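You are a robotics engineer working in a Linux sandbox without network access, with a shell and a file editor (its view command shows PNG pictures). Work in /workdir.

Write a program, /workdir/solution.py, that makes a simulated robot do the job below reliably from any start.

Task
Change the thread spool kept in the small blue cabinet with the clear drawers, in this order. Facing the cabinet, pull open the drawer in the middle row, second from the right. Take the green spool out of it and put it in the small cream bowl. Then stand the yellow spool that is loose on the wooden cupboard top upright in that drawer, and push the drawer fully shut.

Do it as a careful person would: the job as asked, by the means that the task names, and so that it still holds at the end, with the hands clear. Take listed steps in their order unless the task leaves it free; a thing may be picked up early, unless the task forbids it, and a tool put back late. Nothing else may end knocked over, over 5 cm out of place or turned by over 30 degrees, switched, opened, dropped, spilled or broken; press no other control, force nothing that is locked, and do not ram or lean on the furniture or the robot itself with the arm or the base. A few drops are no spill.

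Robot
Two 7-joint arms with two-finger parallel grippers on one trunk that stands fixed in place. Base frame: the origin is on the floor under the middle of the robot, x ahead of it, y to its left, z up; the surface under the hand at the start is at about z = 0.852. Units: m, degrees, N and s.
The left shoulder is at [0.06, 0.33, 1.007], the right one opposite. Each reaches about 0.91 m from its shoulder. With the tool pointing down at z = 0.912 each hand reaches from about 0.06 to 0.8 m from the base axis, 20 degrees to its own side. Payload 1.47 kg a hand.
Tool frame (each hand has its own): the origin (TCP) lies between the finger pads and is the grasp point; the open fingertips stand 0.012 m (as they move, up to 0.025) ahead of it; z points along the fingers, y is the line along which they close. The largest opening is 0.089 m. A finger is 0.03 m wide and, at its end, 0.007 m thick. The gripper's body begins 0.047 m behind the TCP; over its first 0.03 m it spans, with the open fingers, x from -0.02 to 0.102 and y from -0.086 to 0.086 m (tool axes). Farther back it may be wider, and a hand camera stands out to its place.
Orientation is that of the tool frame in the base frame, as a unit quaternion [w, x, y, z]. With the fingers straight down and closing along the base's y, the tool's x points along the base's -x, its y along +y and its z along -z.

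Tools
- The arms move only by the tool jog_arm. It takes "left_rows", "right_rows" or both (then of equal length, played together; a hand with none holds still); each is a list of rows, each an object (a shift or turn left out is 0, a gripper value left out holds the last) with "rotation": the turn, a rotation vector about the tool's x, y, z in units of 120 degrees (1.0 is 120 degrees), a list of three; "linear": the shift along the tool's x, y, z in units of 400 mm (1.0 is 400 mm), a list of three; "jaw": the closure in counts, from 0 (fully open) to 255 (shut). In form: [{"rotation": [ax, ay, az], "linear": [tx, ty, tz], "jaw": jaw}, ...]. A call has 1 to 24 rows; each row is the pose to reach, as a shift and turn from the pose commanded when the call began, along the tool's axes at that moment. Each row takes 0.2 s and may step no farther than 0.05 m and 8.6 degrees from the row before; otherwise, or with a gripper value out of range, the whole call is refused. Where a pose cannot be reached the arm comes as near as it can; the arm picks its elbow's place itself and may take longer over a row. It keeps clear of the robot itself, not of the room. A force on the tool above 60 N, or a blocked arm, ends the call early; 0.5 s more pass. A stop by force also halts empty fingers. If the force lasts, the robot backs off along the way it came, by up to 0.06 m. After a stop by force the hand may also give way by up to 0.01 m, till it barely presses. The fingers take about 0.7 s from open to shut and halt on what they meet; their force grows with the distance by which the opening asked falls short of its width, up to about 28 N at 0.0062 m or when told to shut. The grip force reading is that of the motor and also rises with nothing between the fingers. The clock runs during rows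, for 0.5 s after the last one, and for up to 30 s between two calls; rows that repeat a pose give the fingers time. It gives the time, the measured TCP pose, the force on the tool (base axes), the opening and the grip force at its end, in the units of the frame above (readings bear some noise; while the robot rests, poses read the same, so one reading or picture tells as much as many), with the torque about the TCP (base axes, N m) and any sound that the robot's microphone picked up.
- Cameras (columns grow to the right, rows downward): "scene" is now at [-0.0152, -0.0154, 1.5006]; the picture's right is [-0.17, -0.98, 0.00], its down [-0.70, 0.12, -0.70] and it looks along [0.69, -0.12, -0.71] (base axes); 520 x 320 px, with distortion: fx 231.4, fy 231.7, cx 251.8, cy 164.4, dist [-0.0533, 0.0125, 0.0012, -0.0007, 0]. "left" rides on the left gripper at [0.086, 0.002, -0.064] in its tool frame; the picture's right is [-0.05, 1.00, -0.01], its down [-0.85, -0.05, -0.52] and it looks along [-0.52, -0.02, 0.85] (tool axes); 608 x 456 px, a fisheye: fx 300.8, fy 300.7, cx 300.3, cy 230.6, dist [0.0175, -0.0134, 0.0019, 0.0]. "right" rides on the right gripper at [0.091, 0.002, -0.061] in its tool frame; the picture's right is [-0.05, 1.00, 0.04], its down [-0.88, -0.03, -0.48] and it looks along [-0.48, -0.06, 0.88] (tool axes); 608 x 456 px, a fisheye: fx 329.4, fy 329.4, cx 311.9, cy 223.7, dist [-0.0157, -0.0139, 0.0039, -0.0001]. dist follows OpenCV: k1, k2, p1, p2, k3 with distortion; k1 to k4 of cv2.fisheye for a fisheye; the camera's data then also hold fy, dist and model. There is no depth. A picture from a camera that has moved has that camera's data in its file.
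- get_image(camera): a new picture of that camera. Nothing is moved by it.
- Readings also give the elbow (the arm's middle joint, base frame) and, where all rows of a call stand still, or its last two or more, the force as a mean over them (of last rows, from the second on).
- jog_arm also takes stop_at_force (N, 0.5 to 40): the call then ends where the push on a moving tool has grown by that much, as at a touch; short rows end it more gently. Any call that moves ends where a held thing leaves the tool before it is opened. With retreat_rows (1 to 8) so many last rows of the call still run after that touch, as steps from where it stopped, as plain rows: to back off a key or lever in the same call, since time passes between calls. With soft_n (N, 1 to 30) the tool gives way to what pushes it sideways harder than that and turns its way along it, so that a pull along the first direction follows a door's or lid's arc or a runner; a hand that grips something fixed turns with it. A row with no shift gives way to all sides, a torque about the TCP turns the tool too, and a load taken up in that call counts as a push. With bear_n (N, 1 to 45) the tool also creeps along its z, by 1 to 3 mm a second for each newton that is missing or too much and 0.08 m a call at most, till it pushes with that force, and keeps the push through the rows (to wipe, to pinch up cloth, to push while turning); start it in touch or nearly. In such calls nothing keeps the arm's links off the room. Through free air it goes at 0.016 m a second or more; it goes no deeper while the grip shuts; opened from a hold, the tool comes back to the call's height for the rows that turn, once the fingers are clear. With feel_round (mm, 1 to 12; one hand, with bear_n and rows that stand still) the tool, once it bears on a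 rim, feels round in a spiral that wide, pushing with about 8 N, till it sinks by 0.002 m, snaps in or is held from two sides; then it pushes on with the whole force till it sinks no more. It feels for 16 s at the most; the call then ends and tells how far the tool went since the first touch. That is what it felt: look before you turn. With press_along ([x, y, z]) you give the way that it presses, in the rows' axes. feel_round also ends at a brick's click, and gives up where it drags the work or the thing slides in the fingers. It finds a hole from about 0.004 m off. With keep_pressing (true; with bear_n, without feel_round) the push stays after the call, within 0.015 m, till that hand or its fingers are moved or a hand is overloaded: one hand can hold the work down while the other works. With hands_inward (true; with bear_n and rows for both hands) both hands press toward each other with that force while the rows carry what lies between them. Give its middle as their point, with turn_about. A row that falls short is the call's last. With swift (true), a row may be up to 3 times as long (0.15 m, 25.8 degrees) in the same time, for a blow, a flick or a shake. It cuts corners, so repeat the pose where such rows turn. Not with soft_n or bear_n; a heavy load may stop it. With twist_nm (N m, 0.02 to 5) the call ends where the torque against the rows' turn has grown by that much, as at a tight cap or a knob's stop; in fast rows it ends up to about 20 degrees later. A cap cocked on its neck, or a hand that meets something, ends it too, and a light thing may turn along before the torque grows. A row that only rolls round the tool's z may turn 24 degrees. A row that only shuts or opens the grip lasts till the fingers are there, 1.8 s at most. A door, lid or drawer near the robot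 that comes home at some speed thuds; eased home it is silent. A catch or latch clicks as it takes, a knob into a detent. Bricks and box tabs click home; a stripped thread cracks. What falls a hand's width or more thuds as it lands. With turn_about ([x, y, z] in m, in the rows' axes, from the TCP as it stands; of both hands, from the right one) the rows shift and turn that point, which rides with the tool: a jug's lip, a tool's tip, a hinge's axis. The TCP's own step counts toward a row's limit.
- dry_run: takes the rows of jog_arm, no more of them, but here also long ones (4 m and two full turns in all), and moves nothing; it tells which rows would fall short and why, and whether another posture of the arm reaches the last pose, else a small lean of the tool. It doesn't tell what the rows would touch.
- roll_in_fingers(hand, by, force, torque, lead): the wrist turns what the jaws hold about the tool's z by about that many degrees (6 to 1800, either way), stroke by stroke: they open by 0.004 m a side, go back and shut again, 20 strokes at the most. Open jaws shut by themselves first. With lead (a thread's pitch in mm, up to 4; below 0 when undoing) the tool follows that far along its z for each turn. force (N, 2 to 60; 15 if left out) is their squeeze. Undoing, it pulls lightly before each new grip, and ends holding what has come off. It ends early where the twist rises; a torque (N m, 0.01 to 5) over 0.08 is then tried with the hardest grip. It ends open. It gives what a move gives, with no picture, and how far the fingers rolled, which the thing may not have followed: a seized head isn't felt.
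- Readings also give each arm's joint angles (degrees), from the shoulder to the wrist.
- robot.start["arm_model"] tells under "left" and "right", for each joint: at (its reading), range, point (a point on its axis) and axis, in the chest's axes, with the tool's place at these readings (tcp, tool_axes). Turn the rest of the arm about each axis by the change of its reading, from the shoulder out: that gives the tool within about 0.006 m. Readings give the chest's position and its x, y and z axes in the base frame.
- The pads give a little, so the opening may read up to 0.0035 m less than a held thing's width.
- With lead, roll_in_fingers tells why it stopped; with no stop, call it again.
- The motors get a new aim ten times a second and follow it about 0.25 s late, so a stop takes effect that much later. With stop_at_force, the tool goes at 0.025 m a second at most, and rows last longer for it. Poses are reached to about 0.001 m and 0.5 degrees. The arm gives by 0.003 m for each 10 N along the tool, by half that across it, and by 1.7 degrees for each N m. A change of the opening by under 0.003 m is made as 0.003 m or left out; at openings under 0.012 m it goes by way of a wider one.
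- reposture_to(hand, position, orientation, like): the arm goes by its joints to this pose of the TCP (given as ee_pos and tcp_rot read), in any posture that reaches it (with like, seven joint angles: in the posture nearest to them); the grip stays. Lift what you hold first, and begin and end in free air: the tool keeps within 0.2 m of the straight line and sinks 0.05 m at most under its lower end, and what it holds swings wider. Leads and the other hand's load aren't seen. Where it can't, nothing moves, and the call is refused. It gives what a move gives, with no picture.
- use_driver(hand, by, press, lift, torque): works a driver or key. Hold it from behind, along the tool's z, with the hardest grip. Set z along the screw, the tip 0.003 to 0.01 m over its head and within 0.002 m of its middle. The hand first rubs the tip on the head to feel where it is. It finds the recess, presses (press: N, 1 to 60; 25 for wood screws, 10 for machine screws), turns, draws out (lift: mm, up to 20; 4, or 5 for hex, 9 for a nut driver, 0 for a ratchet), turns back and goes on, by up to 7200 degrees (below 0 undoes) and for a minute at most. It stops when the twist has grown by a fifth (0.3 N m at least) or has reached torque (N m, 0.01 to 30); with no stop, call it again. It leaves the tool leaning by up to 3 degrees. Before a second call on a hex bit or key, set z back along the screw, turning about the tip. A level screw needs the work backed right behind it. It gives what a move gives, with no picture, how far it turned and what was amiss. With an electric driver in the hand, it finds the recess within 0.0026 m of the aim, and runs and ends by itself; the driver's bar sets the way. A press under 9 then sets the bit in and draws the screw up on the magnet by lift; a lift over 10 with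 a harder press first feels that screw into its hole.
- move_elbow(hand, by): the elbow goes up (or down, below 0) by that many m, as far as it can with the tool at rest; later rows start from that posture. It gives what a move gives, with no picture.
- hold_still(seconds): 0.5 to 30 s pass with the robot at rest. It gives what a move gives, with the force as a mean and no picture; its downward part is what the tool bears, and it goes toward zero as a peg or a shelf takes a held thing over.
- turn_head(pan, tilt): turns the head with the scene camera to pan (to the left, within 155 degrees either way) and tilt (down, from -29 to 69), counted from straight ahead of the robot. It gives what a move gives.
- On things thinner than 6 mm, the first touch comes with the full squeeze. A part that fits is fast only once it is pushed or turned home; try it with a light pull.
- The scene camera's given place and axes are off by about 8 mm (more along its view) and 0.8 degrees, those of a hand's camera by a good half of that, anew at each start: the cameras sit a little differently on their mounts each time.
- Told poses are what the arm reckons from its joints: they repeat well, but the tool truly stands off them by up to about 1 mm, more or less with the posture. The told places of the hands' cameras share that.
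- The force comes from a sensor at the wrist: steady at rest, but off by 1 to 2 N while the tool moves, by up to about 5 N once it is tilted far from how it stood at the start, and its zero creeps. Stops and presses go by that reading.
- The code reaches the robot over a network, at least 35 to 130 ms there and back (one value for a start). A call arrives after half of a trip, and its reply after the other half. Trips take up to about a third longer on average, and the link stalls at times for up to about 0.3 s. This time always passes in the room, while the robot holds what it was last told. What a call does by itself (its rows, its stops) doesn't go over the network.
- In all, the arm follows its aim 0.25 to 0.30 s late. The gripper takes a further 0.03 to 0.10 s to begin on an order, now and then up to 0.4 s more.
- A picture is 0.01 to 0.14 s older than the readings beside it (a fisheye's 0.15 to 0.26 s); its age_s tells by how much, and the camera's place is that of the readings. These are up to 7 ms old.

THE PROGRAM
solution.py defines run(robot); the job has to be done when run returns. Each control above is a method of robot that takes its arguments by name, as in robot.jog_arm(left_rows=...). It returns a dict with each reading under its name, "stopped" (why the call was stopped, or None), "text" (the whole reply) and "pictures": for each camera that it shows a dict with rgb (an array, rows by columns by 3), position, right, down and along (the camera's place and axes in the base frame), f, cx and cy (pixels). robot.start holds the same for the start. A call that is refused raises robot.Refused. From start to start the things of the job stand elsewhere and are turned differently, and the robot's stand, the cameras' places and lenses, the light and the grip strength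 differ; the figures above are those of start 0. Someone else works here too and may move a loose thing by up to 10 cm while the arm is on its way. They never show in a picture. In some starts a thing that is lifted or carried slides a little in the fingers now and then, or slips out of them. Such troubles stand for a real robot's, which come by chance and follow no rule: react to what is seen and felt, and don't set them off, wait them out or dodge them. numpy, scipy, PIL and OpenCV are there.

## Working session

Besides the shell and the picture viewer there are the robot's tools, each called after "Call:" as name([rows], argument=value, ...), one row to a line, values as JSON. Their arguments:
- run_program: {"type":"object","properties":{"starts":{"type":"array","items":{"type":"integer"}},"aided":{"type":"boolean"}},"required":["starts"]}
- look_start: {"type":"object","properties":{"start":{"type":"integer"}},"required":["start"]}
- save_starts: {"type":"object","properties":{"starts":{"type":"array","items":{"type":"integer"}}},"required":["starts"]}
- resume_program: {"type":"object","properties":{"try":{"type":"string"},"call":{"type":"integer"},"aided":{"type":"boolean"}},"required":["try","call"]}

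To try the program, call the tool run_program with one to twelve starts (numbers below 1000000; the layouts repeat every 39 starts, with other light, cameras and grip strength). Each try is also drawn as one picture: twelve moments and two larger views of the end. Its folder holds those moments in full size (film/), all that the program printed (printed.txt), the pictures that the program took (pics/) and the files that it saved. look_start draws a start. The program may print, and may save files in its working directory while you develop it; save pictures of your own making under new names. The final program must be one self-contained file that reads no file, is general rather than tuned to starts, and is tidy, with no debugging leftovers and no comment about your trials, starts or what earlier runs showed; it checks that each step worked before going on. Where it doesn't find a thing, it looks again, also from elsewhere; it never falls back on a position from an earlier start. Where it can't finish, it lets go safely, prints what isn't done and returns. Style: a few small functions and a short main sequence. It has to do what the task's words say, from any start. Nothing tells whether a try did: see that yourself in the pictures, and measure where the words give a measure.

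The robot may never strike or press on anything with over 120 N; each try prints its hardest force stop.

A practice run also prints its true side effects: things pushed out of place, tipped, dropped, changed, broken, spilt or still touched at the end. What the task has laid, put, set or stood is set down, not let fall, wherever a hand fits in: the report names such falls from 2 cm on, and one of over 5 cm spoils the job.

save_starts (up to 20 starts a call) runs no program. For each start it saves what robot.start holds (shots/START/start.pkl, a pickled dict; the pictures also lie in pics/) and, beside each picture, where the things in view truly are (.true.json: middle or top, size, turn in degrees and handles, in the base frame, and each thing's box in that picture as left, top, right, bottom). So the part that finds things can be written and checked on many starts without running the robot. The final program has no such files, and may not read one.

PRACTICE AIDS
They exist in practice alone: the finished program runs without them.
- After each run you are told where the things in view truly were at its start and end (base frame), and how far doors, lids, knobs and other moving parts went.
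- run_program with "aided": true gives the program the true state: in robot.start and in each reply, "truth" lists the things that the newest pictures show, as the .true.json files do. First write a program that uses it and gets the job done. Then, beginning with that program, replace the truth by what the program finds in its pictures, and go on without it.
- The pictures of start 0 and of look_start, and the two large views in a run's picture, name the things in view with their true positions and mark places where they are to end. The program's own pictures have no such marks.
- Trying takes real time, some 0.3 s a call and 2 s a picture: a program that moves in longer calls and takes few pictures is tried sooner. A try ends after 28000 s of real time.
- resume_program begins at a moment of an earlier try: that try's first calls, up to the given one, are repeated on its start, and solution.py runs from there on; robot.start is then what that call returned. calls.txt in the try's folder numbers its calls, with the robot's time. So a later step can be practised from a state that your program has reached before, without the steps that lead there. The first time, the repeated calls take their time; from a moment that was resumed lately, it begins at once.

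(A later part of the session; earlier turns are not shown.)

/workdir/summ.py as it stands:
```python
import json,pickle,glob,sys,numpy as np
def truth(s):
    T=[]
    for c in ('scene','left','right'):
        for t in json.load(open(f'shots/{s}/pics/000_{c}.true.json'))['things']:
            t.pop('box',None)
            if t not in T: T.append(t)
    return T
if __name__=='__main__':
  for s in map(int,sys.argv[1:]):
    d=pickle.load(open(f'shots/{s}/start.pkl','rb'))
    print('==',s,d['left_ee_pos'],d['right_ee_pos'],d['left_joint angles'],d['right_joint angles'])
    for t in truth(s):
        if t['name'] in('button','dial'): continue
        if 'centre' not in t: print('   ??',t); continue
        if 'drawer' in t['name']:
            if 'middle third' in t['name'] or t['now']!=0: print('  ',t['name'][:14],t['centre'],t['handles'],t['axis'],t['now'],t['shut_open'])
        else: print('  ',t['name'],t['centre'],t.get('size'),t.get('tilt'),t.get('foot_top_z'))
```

Call:
run_program(starts=[0], aided=true)

```text
start 0: the program ran to its end; ended at 24 s after 23 calls; force stops 0; side effects: none; picture: runs/003_start0/film.png
truly, at the start (base frame, m): middle third trimmings cabinet drawer middle [0.721, 0.107, 0.951], slid to 0.0 (shut 0.0, open 0.132); thread spool middle [0.719, 0.099, 0.957], turned -40.0 degrees; small bowl middle [0.487, 0.13, 0.875], turned 108.0 degrees; thread spool middle [0.654, -0.122, 0.873], turned -176.0 degrees; button middle [0.657, -0.011, 1.009], turned -65.0 degrees; dial middle [0.491, -0.348, 0.903], turned to 0.0 degrees (shut 0.0, open 355.0); top right trimmings cabinet drawer middle [0.711, 0.0, 1.023], slid to 0.0 (shut 0.0, open 0.132); drying timer middle [0.491, -0.348, 0.871], turned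 -95.0 degrees; button middle [0.704, 0.029, 1.009], turned 6.0 degrees; button middle [0.672, 0.09, 1.009], turned 92.0 degrees; button middle [0.681, 0.233, 1.009], turned -95.0 degrees; button middle [0.729, 0.007, 1.009], turned 95.0 degrees; button middle [0.704, -0.014, 0.938], turned -173.0 degrees; middle right trimmings cabinet drawer middle [0.711, 0.0, 0.951], slid to 0.0 (shut 0.0, open 0.132); button middle [0.704, 0.027, 0.938], turned -77.0 degrees; button middle [0.692, 0.34, 1.009], turned -95.0 degrees
truly, at the end (base frame, m): middle third trimmings cabinet drawer middle [0.721, 0.107, 0.951], slid to 0.0 (shut 0.0, open 0.132); thread spool middle [0.719, 0.099, 0.957], turned -40.0 degrees; small bowl middle [0.487, 0.13, 0.875], turned 108.0 degrees; thread spool middle [0.654, -0.122, 0.873], turned -176.0 degrees; button middle [0.672, 0.09, 1.009], turned 92.0 degrees; button middle [0.657, -0.011, 1.009], turned -65.0 degrees; button middle [0.681, 0.233, 1.009], turned -95.0 degrees; button middle [0.704, 0.029, 1.009], turned 6.0 degrees; top third trimmings cabinet drawer middle [0.721, 0.107, 1.023], slid to 0.0 (shut 0.0, open 0.132); top right trimmings cabinet drawer middle [0.711, 0.0, 1.023], slid to 0.0 (shut 0.0, open 0.132); button middle [0.732, 0.123, 1.009], turned 5.0 degrees; button middle [0.735, 0.097, 1.009], turned 149.0 degrees; button middle [0.729, 0.007, 1.009], turned 95.0 degrees; top second trimmings cabinet drawer middle [0.731, 0.215, 1.023], slid to 0.0 (shut 0.0, open 0.132); button middle [0.704, 0.027, 0.938], turned -77.0 degrees; middle right trimmings cabinet drawer middle [0.711, 0.0, 0.951], slid to 0.0 (shut 0.0, open 0.132)
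truly, parts that move: middle third trimmings cabinet drawer slides from 0 (shut) to 132 (open) mm: 0 at the start, 0 to 0 on the way, 0 at the end; dial turns from 0 (shut) to 355 (open) degrees: 0 at the start, 0 to 0 on the way, 0 at the end; top right trimmings cabinet drawer slides from 0 (shut) to 132 (open) mm: 0 at the start, 0 to 0 on the way, 0 at the end; middle right trimmings cabinet drawer slides from 0 (shut) to 132 (open) mm: 0 at the start, 0 to 0 on the way, 0 at the end; top second trimmings cabinet drawer slides from 0 (shut) to 132 (open) mm: 0 at the start, 0 to 0 on the way, 0 at the end; top third trimmings cabinet drawer slides from 0 (shut) to 132 (open) mm: 0 at the start, 0 to 0 on the way, 0 at the end; middle second trimmings cabinet drawer slides from 0 (shut) to 132 (open) mm: 0 at the start, 0 to 0 on the way, 0 at the end
', 'right_elbow', "right joints allow a turn about the tool's z of", 'chest position', 'chest axes', 'head pan, tilt', 'truth', 'pictures']) clock: 2.0
left_ee_pos: [0.3206, 0.2243, 1.1505]
left_tcp_rot: [0.001, 0.001, 1.0, -0.001]
left_wrist_force: [-0.2, -0.3, -0.1]
left_torque: [0.04, -0.03, -0.01]
left_opening: 0.0889
left_grip_force: 0.1
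left_joint angles: [53.9, -38.2, -18.8, 117.4, -11.6, 99.0, -143.0]
left_elbow: [-0.0101, 0.4551, 1.2679]
right_ee_pos: [0.35, -0.3504, 1.1996]
right_tcp_rot: [0.0, -0.001, 1.0, 0.001]
right_wrist_force: [0.3, 0.2, -0.2]
right_torque: [-0.03, 0.05, 0.0]
right_opening: 0.0889
right_grip_force: 0.2
right_joint angles: [44.8, -36.2, -27.1, 104.6, -16.3, 107.7, -162.8]
right_elbow: [-0.0188, -0.442, 1.271]
right joints allow a turn about the tool's z of: [360.0, -70.0]
chest position: [0.0001, -0.0001, 1.0069]
chest axes: [[1.0, -0.0001, 0.0], [0.0001, 1.0, -0.0001], [0.0, 0.0001, 1.0]]
head pan, tilt: [-10.0, 45.6] dict_keys([])
move left [0.4338 0.1339 1.088 ] err [ 0.0002  0.0001 -0.0004] 0.29 None F [-0.3, -0.4, 0.0] op 0.0889 [54.1, -29.6, -16.9, 130.9, -25.3, 58.5, -137.6]
taken
move left [0.5533 0.1232 1.028 ] err [ 0.0003 -0.0001  0.0011] 0.24 None F [0.2, 0.1, 0.0] op 0.0889 [54.1, -6.0, -27.9, 121.0, -17.3, 41.9, -148.6]
move left [0.5778 0.0607 0.998 ] err [ 0.0001 -0.0005  0.    ] 0.27 None F [0.0, 0.4, -0.2] op 0.0889 [55.1, 6.3, -25.7, 113.4, -12.1, 38.5, -147.3]
move left [0.38 0.1  1.15] err [-0.0007  0.0008  0.0002] 0.0 None F [-0.1, -0.1, 0.3] op 0.0889 [61.6, -15.6, -21.1, 101.6, -5.5, 92.9, -139.1]
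move right [ 0.36 -0.12  1.22] err [ 0.0003 -0.0006  0.0004] 0.48 None F [-0.5, -0.7, -0.2] op 0.0889 [151.4, -113.1, -16.7, 125.1, -68.3, 101.4, -175.2]
jaw 60 0.068 0.0 [-0.3, 0.1, -0.1]
jaw 120 0.0468 0.1 [-0.2, -0.1, 0.0]
jaw 180 0.0259 0.1 [-0.2, -0.1, 0.1]
jaw 255 0.0 22.4 [-0.4, -0.1, 0.0]
move left [0.3795 0.1012 1.1499] err [0.0002 0.0003 0.0006] 0.27 None F [-0.5, -0.1, 0.0] op 0.0 [162.5, -76.4, -37.4, 93.6, -64.6, 138.9, -175.6]
jaw 140 0.04 0.1 [-0.5, -0.1, 0.1]
jaw 0 0.0889 0.0 [-0.4, 0.2, -0.1]
{'stopped': None, 'text': 'left hand would fall short: row 1, 2, 3 (row 1: joint 1, 7 at its end (1 is at the shoulder); short by 0.109 m and 0.0 degrees; no clear posture reaches the last pose from here)', 'left hand would fall short': 'row 1, 2, 3 (row 1: joint 1, 7 at its end (1 is at the shoulder); short by 0.109 m and 0.0 degrees; no clear posture reaches the last pose from here)', 'pictures': {}}
```

```bash
cd /workdir; ls -R runs/003_start0 | head -60; cat > dev/mont.py <<'E'
import sys,pickle,numpy as np
from PIL import Image
# mont.py out cols scale files...
out,cols,sc=sys.argv[1],int(sys.argv[2]),float(sys.argv[3]); ims=[]
for f in sys.argv[4:]:
    im=Image.fromarray(pickle.load(open(f,'rb'))['pic']['rgb']) if f.endswith('pkl') else Image.open(f).convert('RGB')
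    ims.append(im.resize((int(im.width*sc),int(im.height*sc)),Image.LANCZOS))
w=max(i.width for i in ims);h=max(i.height for i in ims)
W=Image.new('RGB',(w*cols,h*((len(ims)+cols-1)//cols)))
for k,i in enumerate(ims): W.paste(i,(w*(k%cols),h*(k//cols)))
W.save(out)
E
python3 dev/mont.py m.png 3 1 $(find runs/003_start0 -name 'snap*.pkl'|sort)
```

```text
runs/003_start0:
calls.txt
film
film.png
pics
printed.txt
snap00_left.pkl
snap01_left.pkl
snap02_left.pkl
snap03_right.pkl
snap04_right.pkl
snap05_right.pkl
snap06_right.pkl
snap07_right.pkl
snap08_scene.pkl
solution.py

runs/003_start0/film:
00_0s.png
01_0s.png
02_5s.png
03_5s.png
04_12s.png
05_12s.png
06_21s.png
07_21s.png
08_24s.png
09_24s.png
10_24s.png
11_24s.png

runs/003_start0/pics:
000_left.json
000_left.png
000_right.json
000_right.png
000_scene.json
000_scene.png
003_left.json
003_left.png
006_left.json
006_left.png
008_left.json
008_left.png
012_right.json
012_right.png
017_right.json
017_right.png
020_right.json
020_right.png
022_right.json
022_right.png
024_right.json
024_right.png
025_scene.json
025_scene.png
```

View /workdir/m.png

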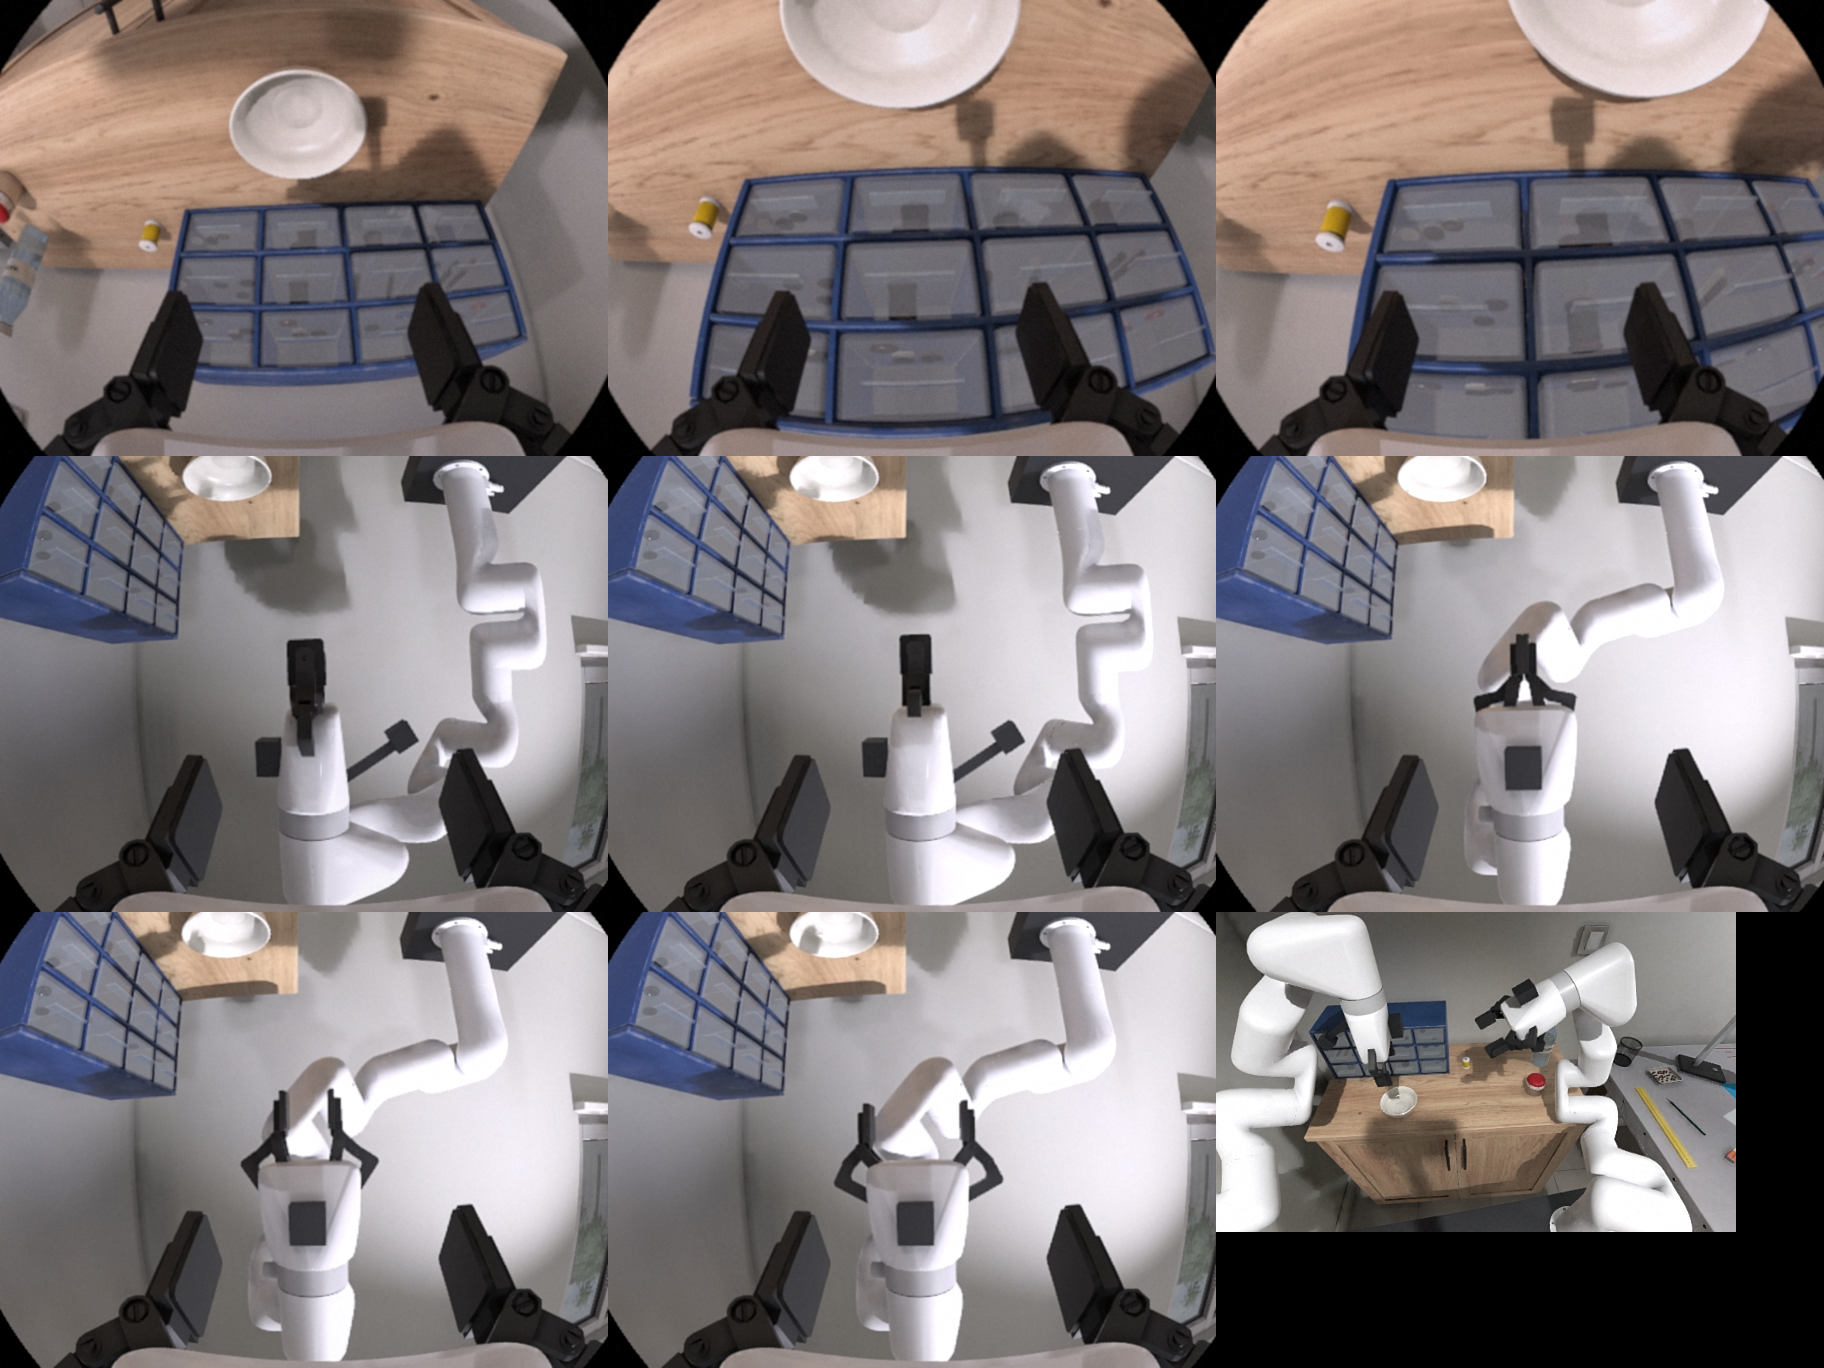

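```bash
cd /workdir; cat > dev/cam.py <<'E'
import numpy as np, cv2, pickle
def project(pic,P):
    P=np.asarray(P,float); A=np.array([pic['right'],pic['down'],pic['along']])
    c=(P-pic['position'])@A.T; k=pic['dist']
    if pic['model']=='fisheye':
        r=np.hypot(c[...,0],c[...,1])+1e-12; t=np.arctan2(r,c[...,2]); t2=t*t
        s=t*(1+t2*(k[0]+t2*(k[1]+t2*(k[2]+t2*k[3]))))/r; x,y=c[...,0]*s,c[...,1]*s
    else:
        z=np.maximum(c[...,2],1e-6); a,b=c[...,0]/z,c[...,1]/z; r2=a*a+b*b; g=1+r2*(k[0]+r2*(k[1]+r2*k[4]))
        x=a*g+2*k[2]*a*b+k[3]*(r2+2*a*a); y=b*g+k[2]*(r2+2*b*b)+2*k[3]*a*b
    return np.stack([pic['f']*x+pic['cx'],pic['fy']*y+pic['cy']],-1)
def ortho(pic,o,u,v,ur,vr,res,grid=0.01):
    U,V=np.meshgrid(np.arange(ur[0],ur[1],res),np.arange(vr[1],vr[0],-res))
    px=project(pic,np.asarray(o)+U[...,None]*np.asarray(u)+V[...,None]*np.asarray(v)).astype(np.float32)
    im=cv2.remap(pic['rgb'],px[...,0],px[...,1],cv2.INTER_CUBIC)
    if grid:
        for a in np.arange(np.ceil(ur[0]/grid),ur[1]/grid):
            for b in np.arange(np.ceil(vr[0]/grid),vr[1]/grid):
                c=(int(round((a*grid-ur[0])/res)),int(round((vr[1]-b*grid)/res)))
                cv2.circle(im,c,3 if a==0 and b==0 else (2 if a%5==0 and b%5==0 else 1),(255,0,0) if a%5==0 or b%5==0 else (0,200,0),-1)
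    return im
def load(f): return pickle.load(open(f,'rb'))
def save(f,im): cv2.imwrite(f,np.ascontiguousarray(im[...,::-1]))
E
cat > t.py <<'E'
import sys; sys.path.insert(0,'dev')
from cam import *
r='runs/003_start0/'
ims=[]
for f in ('snap04_right','snap05_right','snap06_right','snap07_right'):
    s=load(r+f+'.pkl'); ims.append(ortho(s['pic'],s['st']['left_ee_pos'],[1,0,0],[0,0,1],(-0.12,0.1),(-0.04,0.2),0.0003))
save('m.png',np.vstack([np.hstack(ims[:2]),np.hstack(ims[2:])]))
a=load(r+'snap03_right.pkl')['pic']['rgb'][:200,:200][::-1,::-1]
b=load(r+'snap01_left.pkl')['pic']['rgb'][170:430,180:440][::-1,::-1]
save('m2.png',np.hstack([cv2.resize(a,(900,900),interpolation=cv2.INTER_CUBIC),cv2.resize(np.clip((b.astype(float)-40)*2.2,0,255).astype(np.uint8),(900,900),interpolation=cv2.INTER_CUBIC)]))
E
python3 t.py; head -c 1500 runs/003_start0/printed.txt; cat runs/003_start0/calls.txt | cut -c1-200 | head
```

```text
move right [ 0.35 -0.35  1.2 ] err [ 0.     -0.0004 -0.0004] 0.26 None F [0.3, 0.2, -0.2] op 0.0889 [44.8, -36.2, -27.1, 104.6, -16.3, 107.7, -162.8]
dict_keys(['stopped', 'text', 'clock', 'left_ee_pos', 'left_tcp_rot', 'left_wrist_force', 'left_torque', 'left_opening', 'left_grip_force', 'left_joint angles', 'left_elbow', 'right_ee_pos', 'right_tcp_rot', 'right_wrist_force', 'right_torque', 'right_opening', 'right_grip_force', 'right_joint angles', 'right_elbow', "right joints allow a turn about the tool's z of", 'chest position', 'chest axes', 'head pan, tilt', 'truth', 'pictures']) clock: 2.0
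left_ee_pos: [0.3206, 0.2243, 1.1505]
left_tcp_rot: [0.001, 0.001, 1.0, -0.001]
left_wrist_force: [-0.2, -0.3, -0.1]
left_torque: [0.04, -0.03, -0.01]
left_opening: 0.0889
left_grip_force: 0.1
left_joint angles: [53.9, -38.2, -18.8, 117.4, -11.6, 99.0, -143.0]
left_elbow: [-0.0101, 0.4551, 1.2679]
right_ee_pos: [0.35, -0.3504, 1.1996]
right_tcp_rot: [0.0, -0.001, 1.0, 0.001]
right_wrist_force: [0.3, 0.2, -0.2]
right_torque: [-0.03, 0.05, 0.0]
right_opening: 0.0889
right_grip_force: 0.2
right_joint angles: [44.8, -36.2, -27.1, 104.6, -16.3, 107.7, -162.8]
right_elbow: [-0.0188, -0.442, 1.271]
right joints allow a turn about the tool's z of: [360.0, -70.0]
chest position: [0.0001, -0.0001, 1.0069]
chest axes: [[1.0, -0.0001, 0.0], [0.0001, 1.0, -0.0001], [0.0, 0.0001, 1.0]]
head pan, tilt: [-10.0, 45.6] dict_keys([])
move left [0.4338 0.1339 1.088 ] err [ 0.0002  0.0001 -0.0004] 0.29 No1 2.0 s jog_arm
2 3.5 s jog_arm
3 3.6 s get_image
4 5.2 s jog_arm
5 5.2 s get_image
6 6.3 s jog_arm
7 6.4 s get_image
8 8.6 s jog_arm
9 12.0 s jog_arm
10 12.1 s get_image
```

View /workdir/m.png

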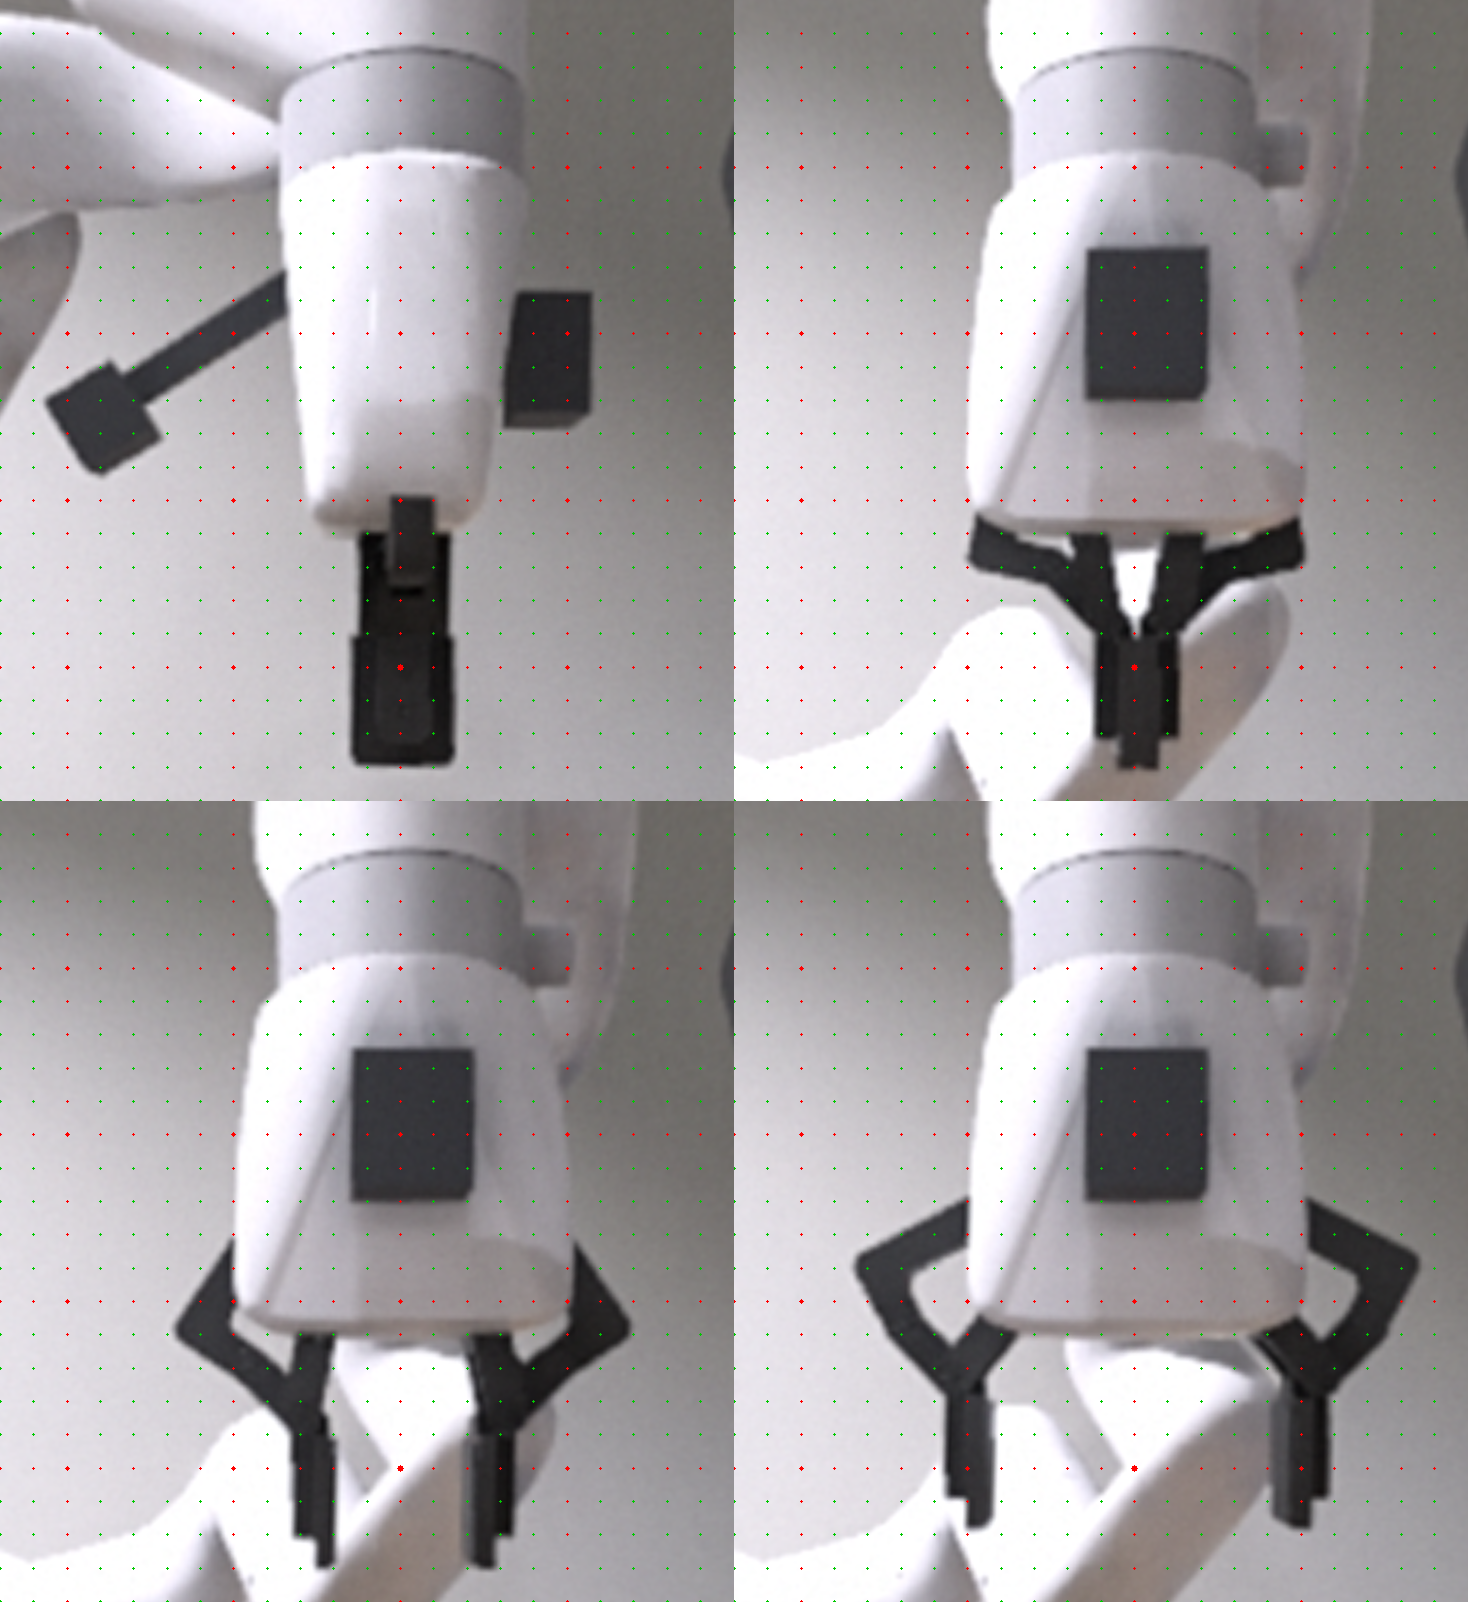

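View /workdir/m2.png

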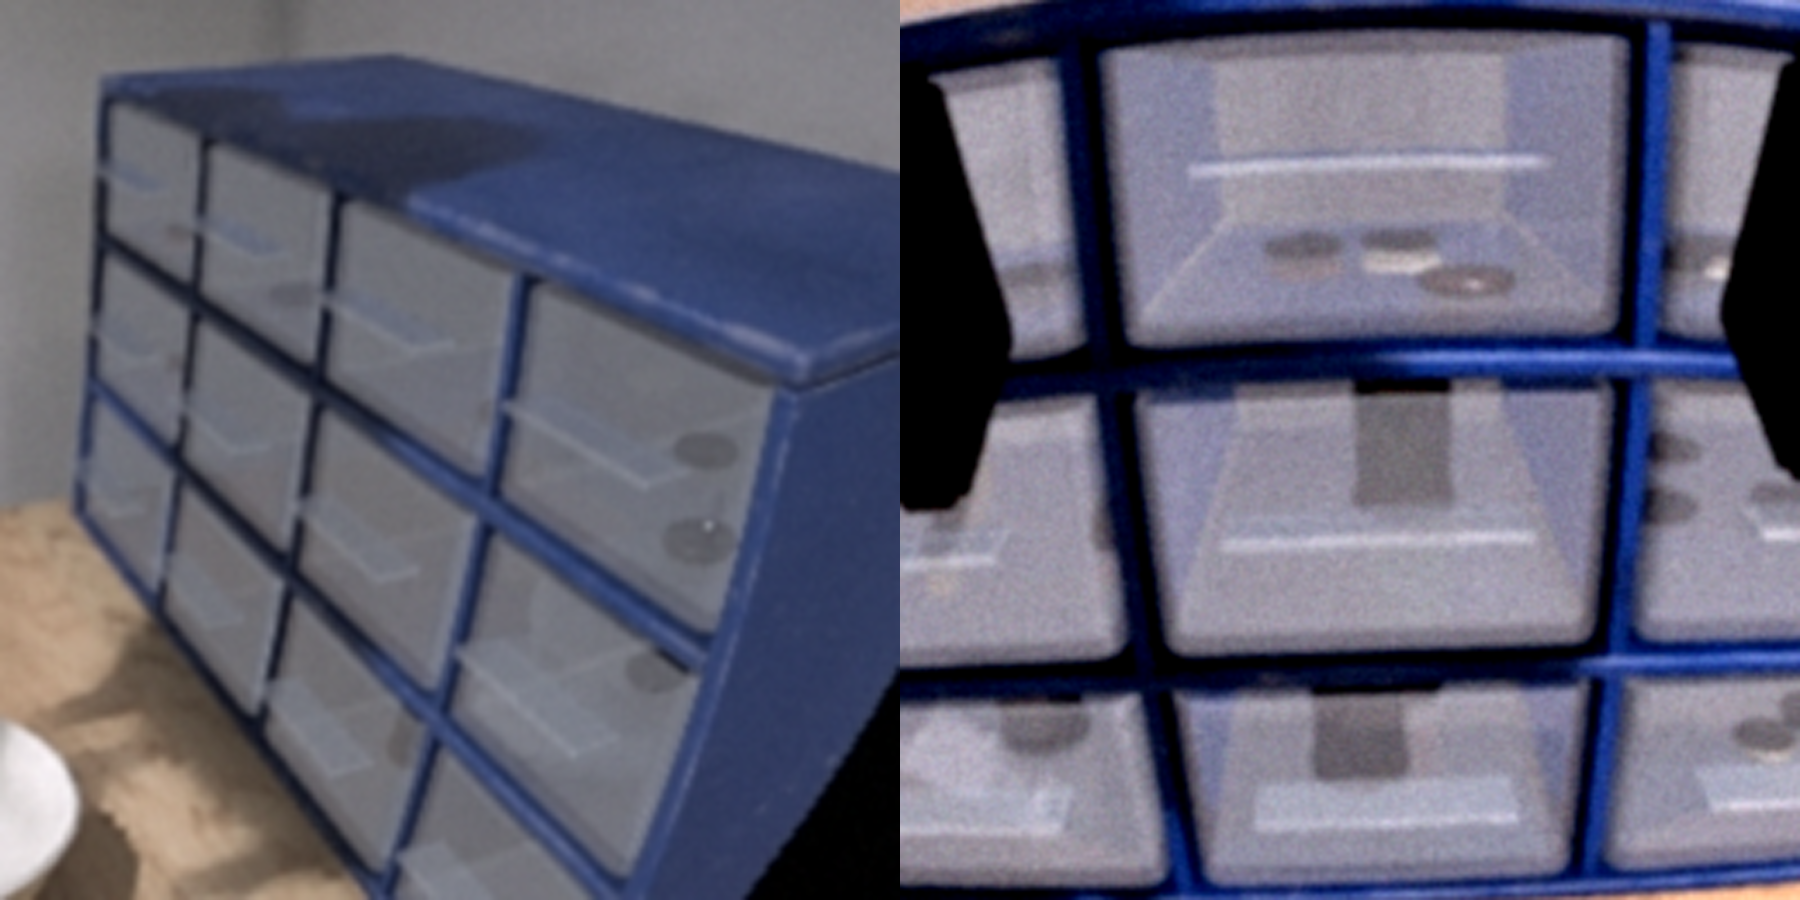

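```bash
cd /workdir; cat > t.py <<'E'
from summ import *
np.set_printoptions(precision=3,suppress=True,linewidth=200)
for s in range(39):
    T=truth(s); d=[t for t in T if t['name']=='middle third trimmings cabinet drawer'][0]
    H=np.array(d['handles'][0]); C=np.array(d['centre']); out=(H-C)*[1,1,0]; L=np.linalg.norm(out); out/=L; rt=np.cross([0,0,1],out)
    bowl=[t for t in T if t['name']=='small bowl'][0]; z0=bowl['foot_top_z'][0]; k=d['shut_open'][1]/0.132
    H0=H-out*d['now']
    loc=lambda p,o:np.array([(np.array(p)-o)@out,(np.array(p)-o)@rt])
    line=f"{s:2d} k {k:.3f} z0/k {z0/k:.3f} hz {(H[2]-z0)/k:.4f} L {L/k:.4f} bowl {loc(bowl['centre'],H0)}"
    for t in T:
        if t['name']=='thread spool':
            if abs(t['foot_top_z'][0]-z0)<0.004: line+=f" Y {loc(t['centre'],H0)} d {t['size'][0]/k:.3f} h {t['size'][2]/k:.3f}"
    for t in T:
        if t['name']=='thread spool':
            l=loc(t['centre'],C)
            if abs(l[1])<0.05 and abs(t['centre'][2]-C[2])<0.02: line+=f" G {l} gap {0.0463*k-abs(l[1])-t['size'][0]/2:.3f} fl {(t['foot_top_z'][0]-z0)/k:.4f}"
        if t['name']=='water bottle cap': line+=f" bot {loc(t['centre'],H0)/k}"
        if t['name'] in('button','crayon') and abs(loc(t['centre'],C)[1])<0.05 and abs(t['centre'][2]-C[2])<0.03: line+=' EXTRA'
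    print(line)
print({t['name'] for s in range(39) for t in truth(s) if 'drawer' not in t['name']})
E
python3 t.py
```

```text
 0 k 1.000 z0/k 0.852 hz 0.1160 L 0.0885 bowl [0.147 0.001] Y [-0.045  0.235] d 0.029 h 0.042 G [0.001 0.008] gap 0.024 fl 0.0840
 1 k 0.886 z0/k 0.855 hz 0.1162 L 0.0880 bowl [ 0.06  -0.189] Y [0.177 0.061] d 0.030 h 0.047
 2 k 1.015 z0/k 0.837 hz 0.1153 L 0.0872 bowl [0.104 0.051] Y [ 0.056 -0.073] d 0.029 h 0.049
 3 k 0.970 z0/k 0.852 hz 0.1145 L 0.0879 bowl [0.184 0.001] Y [-0.081  0.307] d 0.032 h 0.043 G [-0.01  -0.009] gap 0.021 fl 0.0835
 4 k 1.015 z0/k 0.844 hz 0.1153 L 0.0877 bowl [0.111 0.004] Y [0.201 0.241] d 0.031 h 0.047
 5 k 0.909 z0/k 0.845 hz 0.1155 L 0.0882 bowl [0.052 0.222] Y [0.062 0.466] d 0.029 h 0.046 bot [-0.052  0.538]
 6 k 0.947 z0/k 0.838 hz 0.1151 L 0.0872 bowl [ 0.118 -0.006] Y [-0.053  0.369] d 0.030 h 0.045
 7 k 1.023 z0/k 0.853 hz 0.1154 L 0.0880 bowl [ 0.142 -0.094] Y [0.122 0.081] d 0.031 h 0.045 G [0.053 0.018] gap 0.013 fl 0.0831
 8 k 0.977 z0/k 0.846 hz 0.1156 L 0.0876 bowl [0.092 0.015] Y [-0.161  0.218] d 0.029 h 0.043 G [0.05  0.008] gap 0.023 fl 0.0839
 9 k 1.008 z0/k 0.852 hz 0.1151 L 0.0878 bowl [0.197 0.012] Y [-0.041  0.275] d 0.030 h 0.048
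10 k 1.015 z0/k 0.855 hz 0.1153 L 0.0872 bowl [0.127 0.089] Y [0.205 0.337] d 0.029 h 0.044 G [0.029 0.03 ] gap 0.003 fl 0.0837
11 k 0.879 z0/k 0.839 hz 0.1149 L 0.0880 bowl [-0.045  0.305] Y [0.173 0.439] d 0.032 h 0.048 bot [-0.052  0.538]
12 k 0.886 z0/k 0.846 hz 0.1151 L 0.0872 bowl [0.083 0.12 ] Y [0.012 0.231] d 0.030 h 0.044 bot [-0.055  0.538]
13 k 0.992 z0/k 0.848 hz 0.1149 L 0.0870 bowl [0.171 0.063] Y [-0.05   0.434] d 0.031 h 0.043 G [0.036 0.022] gap 0.008 fl 0.0826
14 k 0.970 z0/k 0.843 hz 0.1155 L 0.0881 bowl [ 0.156 -0.072] Y [-0.009  0.213] d 0.028 h 0.047 G [-0.003 -0.002] gap 0.029 fl 0.0846
15 k 0.917 z0/k 0.838 hz 0.1156 L 0.0886 bowl [0.008 0.216] Y [0.11  0.534] d 0.032 h 0.047 G [ 0.04  -0.001] gap 0.027 fl 0.0840 bot [-0.054  0.54 ]
16 k 1.000 z0/k 0.839 hz 0.1150 L 0.0884 bowl [0.064 0.279] Y [-0.14   0.548] d 0.029 h 0.042 G [-0.014 -0.002] gap 0.030 fl 0.0840 bot [-0.049  0.538]
17 k 0.886 z0/k 0.851 hz 0.1162 L 0.0885 bowl [0.16  0.121] Y [0.183 0.266] d 0.030 h 0.050 G [-0.019  0.024] gap 0.004 fl 0.0846
18 k 0.902 z0/k 0.844 hz 0.1154 L 0.0877 bowl [ 0.117 -0.106] Y [0.165 0.212] d 0.032 h 0.049
19 k 0.985 z0/k 0.841 hz 0.1147 L 0.0874 bowl [0.194 0.043] Y [-0.008  0.238] d 0.029 h 0.046 G [ 0.001 -0.011] gap 0.020 fl 0.0833 bot [-0.047  0.537]
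20 k 0.970 z0/k 0.852 hz 0.1165 L 0.0880 bowl [ 0.15  -0.043] Y [0.192 0.102] d 0.030 h 0.043
21 k 0.992 z0/k 0.841 hz 0.1159 L 0.0879 bowl [0.107 0.296] Y [-0.036  0.37 ] d 0.031 h 0.048 G [-0.014 -0.001] gap 0.029 fl 0.0846 bot [-0.053  0.54 ]
22 k 0.909 z0/k 0.854 hz 0.1155 L 0.0873 bowl [-0.034  0.334] Y [0.037 0.126] d 0.031 h 0.046 G [ 0.041 -0.014] gap 0.014 fl 0.0836
23 k 0.909 z0/k 0.838 hz 0.1155 L 0.0872 bowl [ 0.104 -0.124] Y [0.015 0.137] d 0.029 h 0.046
24 k 0.902 z0/k 0.853 hz 0.1154 L 0.0875 bowl [ 0.125 -0.06 ] Y [0.029 0.182] d 0.031 h 0.045
25 k 1.015 z0/k 0.840 hz 0.1153 L 0.0878 bowl [0.18  0.215] Y [-0.054  0.237] d 0.028 h 0.044 G [-0.016 -0.008] gap 0.025 fl 0.0837
26 k 1.023 z0/k 0.850 hz 0.1144 L 0.0871 bowl [-0.012  0.37 ] Y [0.224 0.518] d 0.029 h 0.049 G [ 0.054 -0.029] gap 0.003 fl 0.0831 bot [-0.052  0.538]
27 k 0.977 z0/k 0.849 hz 0.1146 L 0.0870 bowl [0.182 0.049] Y [0.21  0.466] d 0.032 h 0.047 G [-0.003 -0.016] gap 0.014 fl 0.0829
28 k 1.015 z0/k 0.846 hz 0.1153 L 0.0880 bowl [0.119 0.144] Y [0.206 0.326] d 0.032 h 0.043 G [ 0.013 -0.03 ] gap 0.001 fl 0.0837 bot [-0.05   0.539]
29 k 0.886 z0/k 0.838 hz 0.1162 L 0.0880 bowl [ 0.168 -0.138] Y [-0.018  0.187] d 0.027 h 0.046 G [ 0.053 -0.027] gap 0.002 fl 0.0846 bot [-0.055  0.54 ]
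30 k 0.970 z0/k 0.851 hz 0.1145 L 0.0878 bowl [-0.032  0.245] Y [0.191 0.51 ] d 0.032 h 0.048 G [0.057 0.03 ] gap -0.000 fl 0.0835 bot [-0.049  0.538]
31 k 0.977 z0/k 0.846 hz 0.1156 L 0.0870 bowl [ 0.104 -0.043] Y [0.163 0.181] d 0.030 h 0.044 bot [-0.052  0.538]
32 k 1.008 z0/k 0.851 hz 0.1151 L 0.0874 bowl [ 0.148 -0.194] Y [ 0.197 -0.042] d 0.028 h 0.044 G [-0.028  0.032] gap 0.001 fl 0.0834
33 k 0.894 z0/k 0.835 hz 0.1152 L 0.0884 bowl [ 0.076 -0.023] Y [0.042 0.344] d 0.030 h 0.048 bot [-0.049  0.538]
34 k 0.917 z0/k 0.854 hz 0.1156 L 0.0884 bowl [ 0.122 -0.045] Y [0.139 0.188] d 0.032 h 0.046 G [ 0.005 -0.003] gap 0.025 fl 0.0840
35 k 0.985 z0/k 0.847 hz 0.1147 L 0.0867 bowl [-0.04   0.312] Y [0.18  0.558] d 0.029 h 0.048 G [-0.029  0.027] gap 0.004 fl 0.0833 bot [-0.049  0.537]
36 k 0.985 z0/k 0.846 hz 0.1147 L 0.0873 bowl [0.157 0.247] Y [-0.031  0.288] d 0.028 h 0.049
37 k 0.917 z0/k 0.853 hz 0.1145 L 0.0875 bowl [0.003 0.242] Y [-0.065  0.36 ] d 0.027 h 0.043 bot [-0.046  0.539]
38 k 0.992 z0/k 0.850 hz 0.1149 L 0.0881 bowl [ 0.135 -0.03 ] Y [0.158 0.111] d 0.032 h 0.044 G [ 0.057 -0.025] gap 0.005 fl 0.0836
{'water bottle cap', 'crayon', 'drying timer', 'dial', 'small bowl', 'button', 'water bottle', 'thread spool'}
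```

```bash
cd /workdir; cat > t.py <<'E'
import sys; sys.path.insert(0,'dev')
from cam import *
from summ import *
from scipy.spatial.transform import Rotation as Rot
np.set_printoptions(precision=3,suppress=True,linewidth=200)
A=[];ims=[];fl=[]
for s in range(39):
    d=load(f'shots/{s}/start.pkl')
    for h in('left','right'):
        p=d['pictures'][h]; q=d[h+'_tcp_rot']; R=Rot.from_quat([*q[1:],q[0]]).as_matrix()
        A.append([*(R.T@(p['position']-d[h+'_ee_pos'])),*(R.T@p['along']),*(R.T@p['right']),p['f'],p['rgb'].shape[1],p['model']=='fisheye',d['pictures']['scene']['f'],*q])
    if s in(1,3,4,8,14,24,29,32,36):
        ims.append(d['pictures']['left' if s!=29 else 'right']['rgb'][::-1,::-1])
    if s in (1,18,20,21,29,32):
        T=truth(s); t=[t for t in T if t['name']=='middle third trimmings cabinet drawer'][0]
        H=np.array(t['handles'][0]); out=np.array(t['axis']); H=H-out*t['now']; k=t['shut_open'][1]/0.132; rt=np.cross([0,0,1],out)
        z=0 if s in(1,18,21) else H[2]-0.1153*k
        fl.append(ortho(d['pictures']['scene'],[H[0],H[1],z],rt*k,-out*k,(-1.1,0.8),(-0.9,0.6),0.003,0.1))
A=np.array(A);print(A.min(0));print(A.max(0))
save('m.png',np.vstack([np.hstack(ims[i:i+3]) for i in(0,3,6)]))
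save('m2.png',np.vstack([np.hstack(fl[i:i+3]) for i in(0,3)]))
E
python3 t.py
```

```text
[  0.083  -0.006  -0.068  -0.588  -0.07    0.808  -0.1     0.992  -0.107 292.2   608.      1.    194.3    -0.002  -0.002   1.     -0.002]
[  0.097   0.006  -0.057  -0.441   0.069   0.897   0.105   1.      0.111 346.6   608.      1.    279.4     0.001   0.002   1.      0.002]
```

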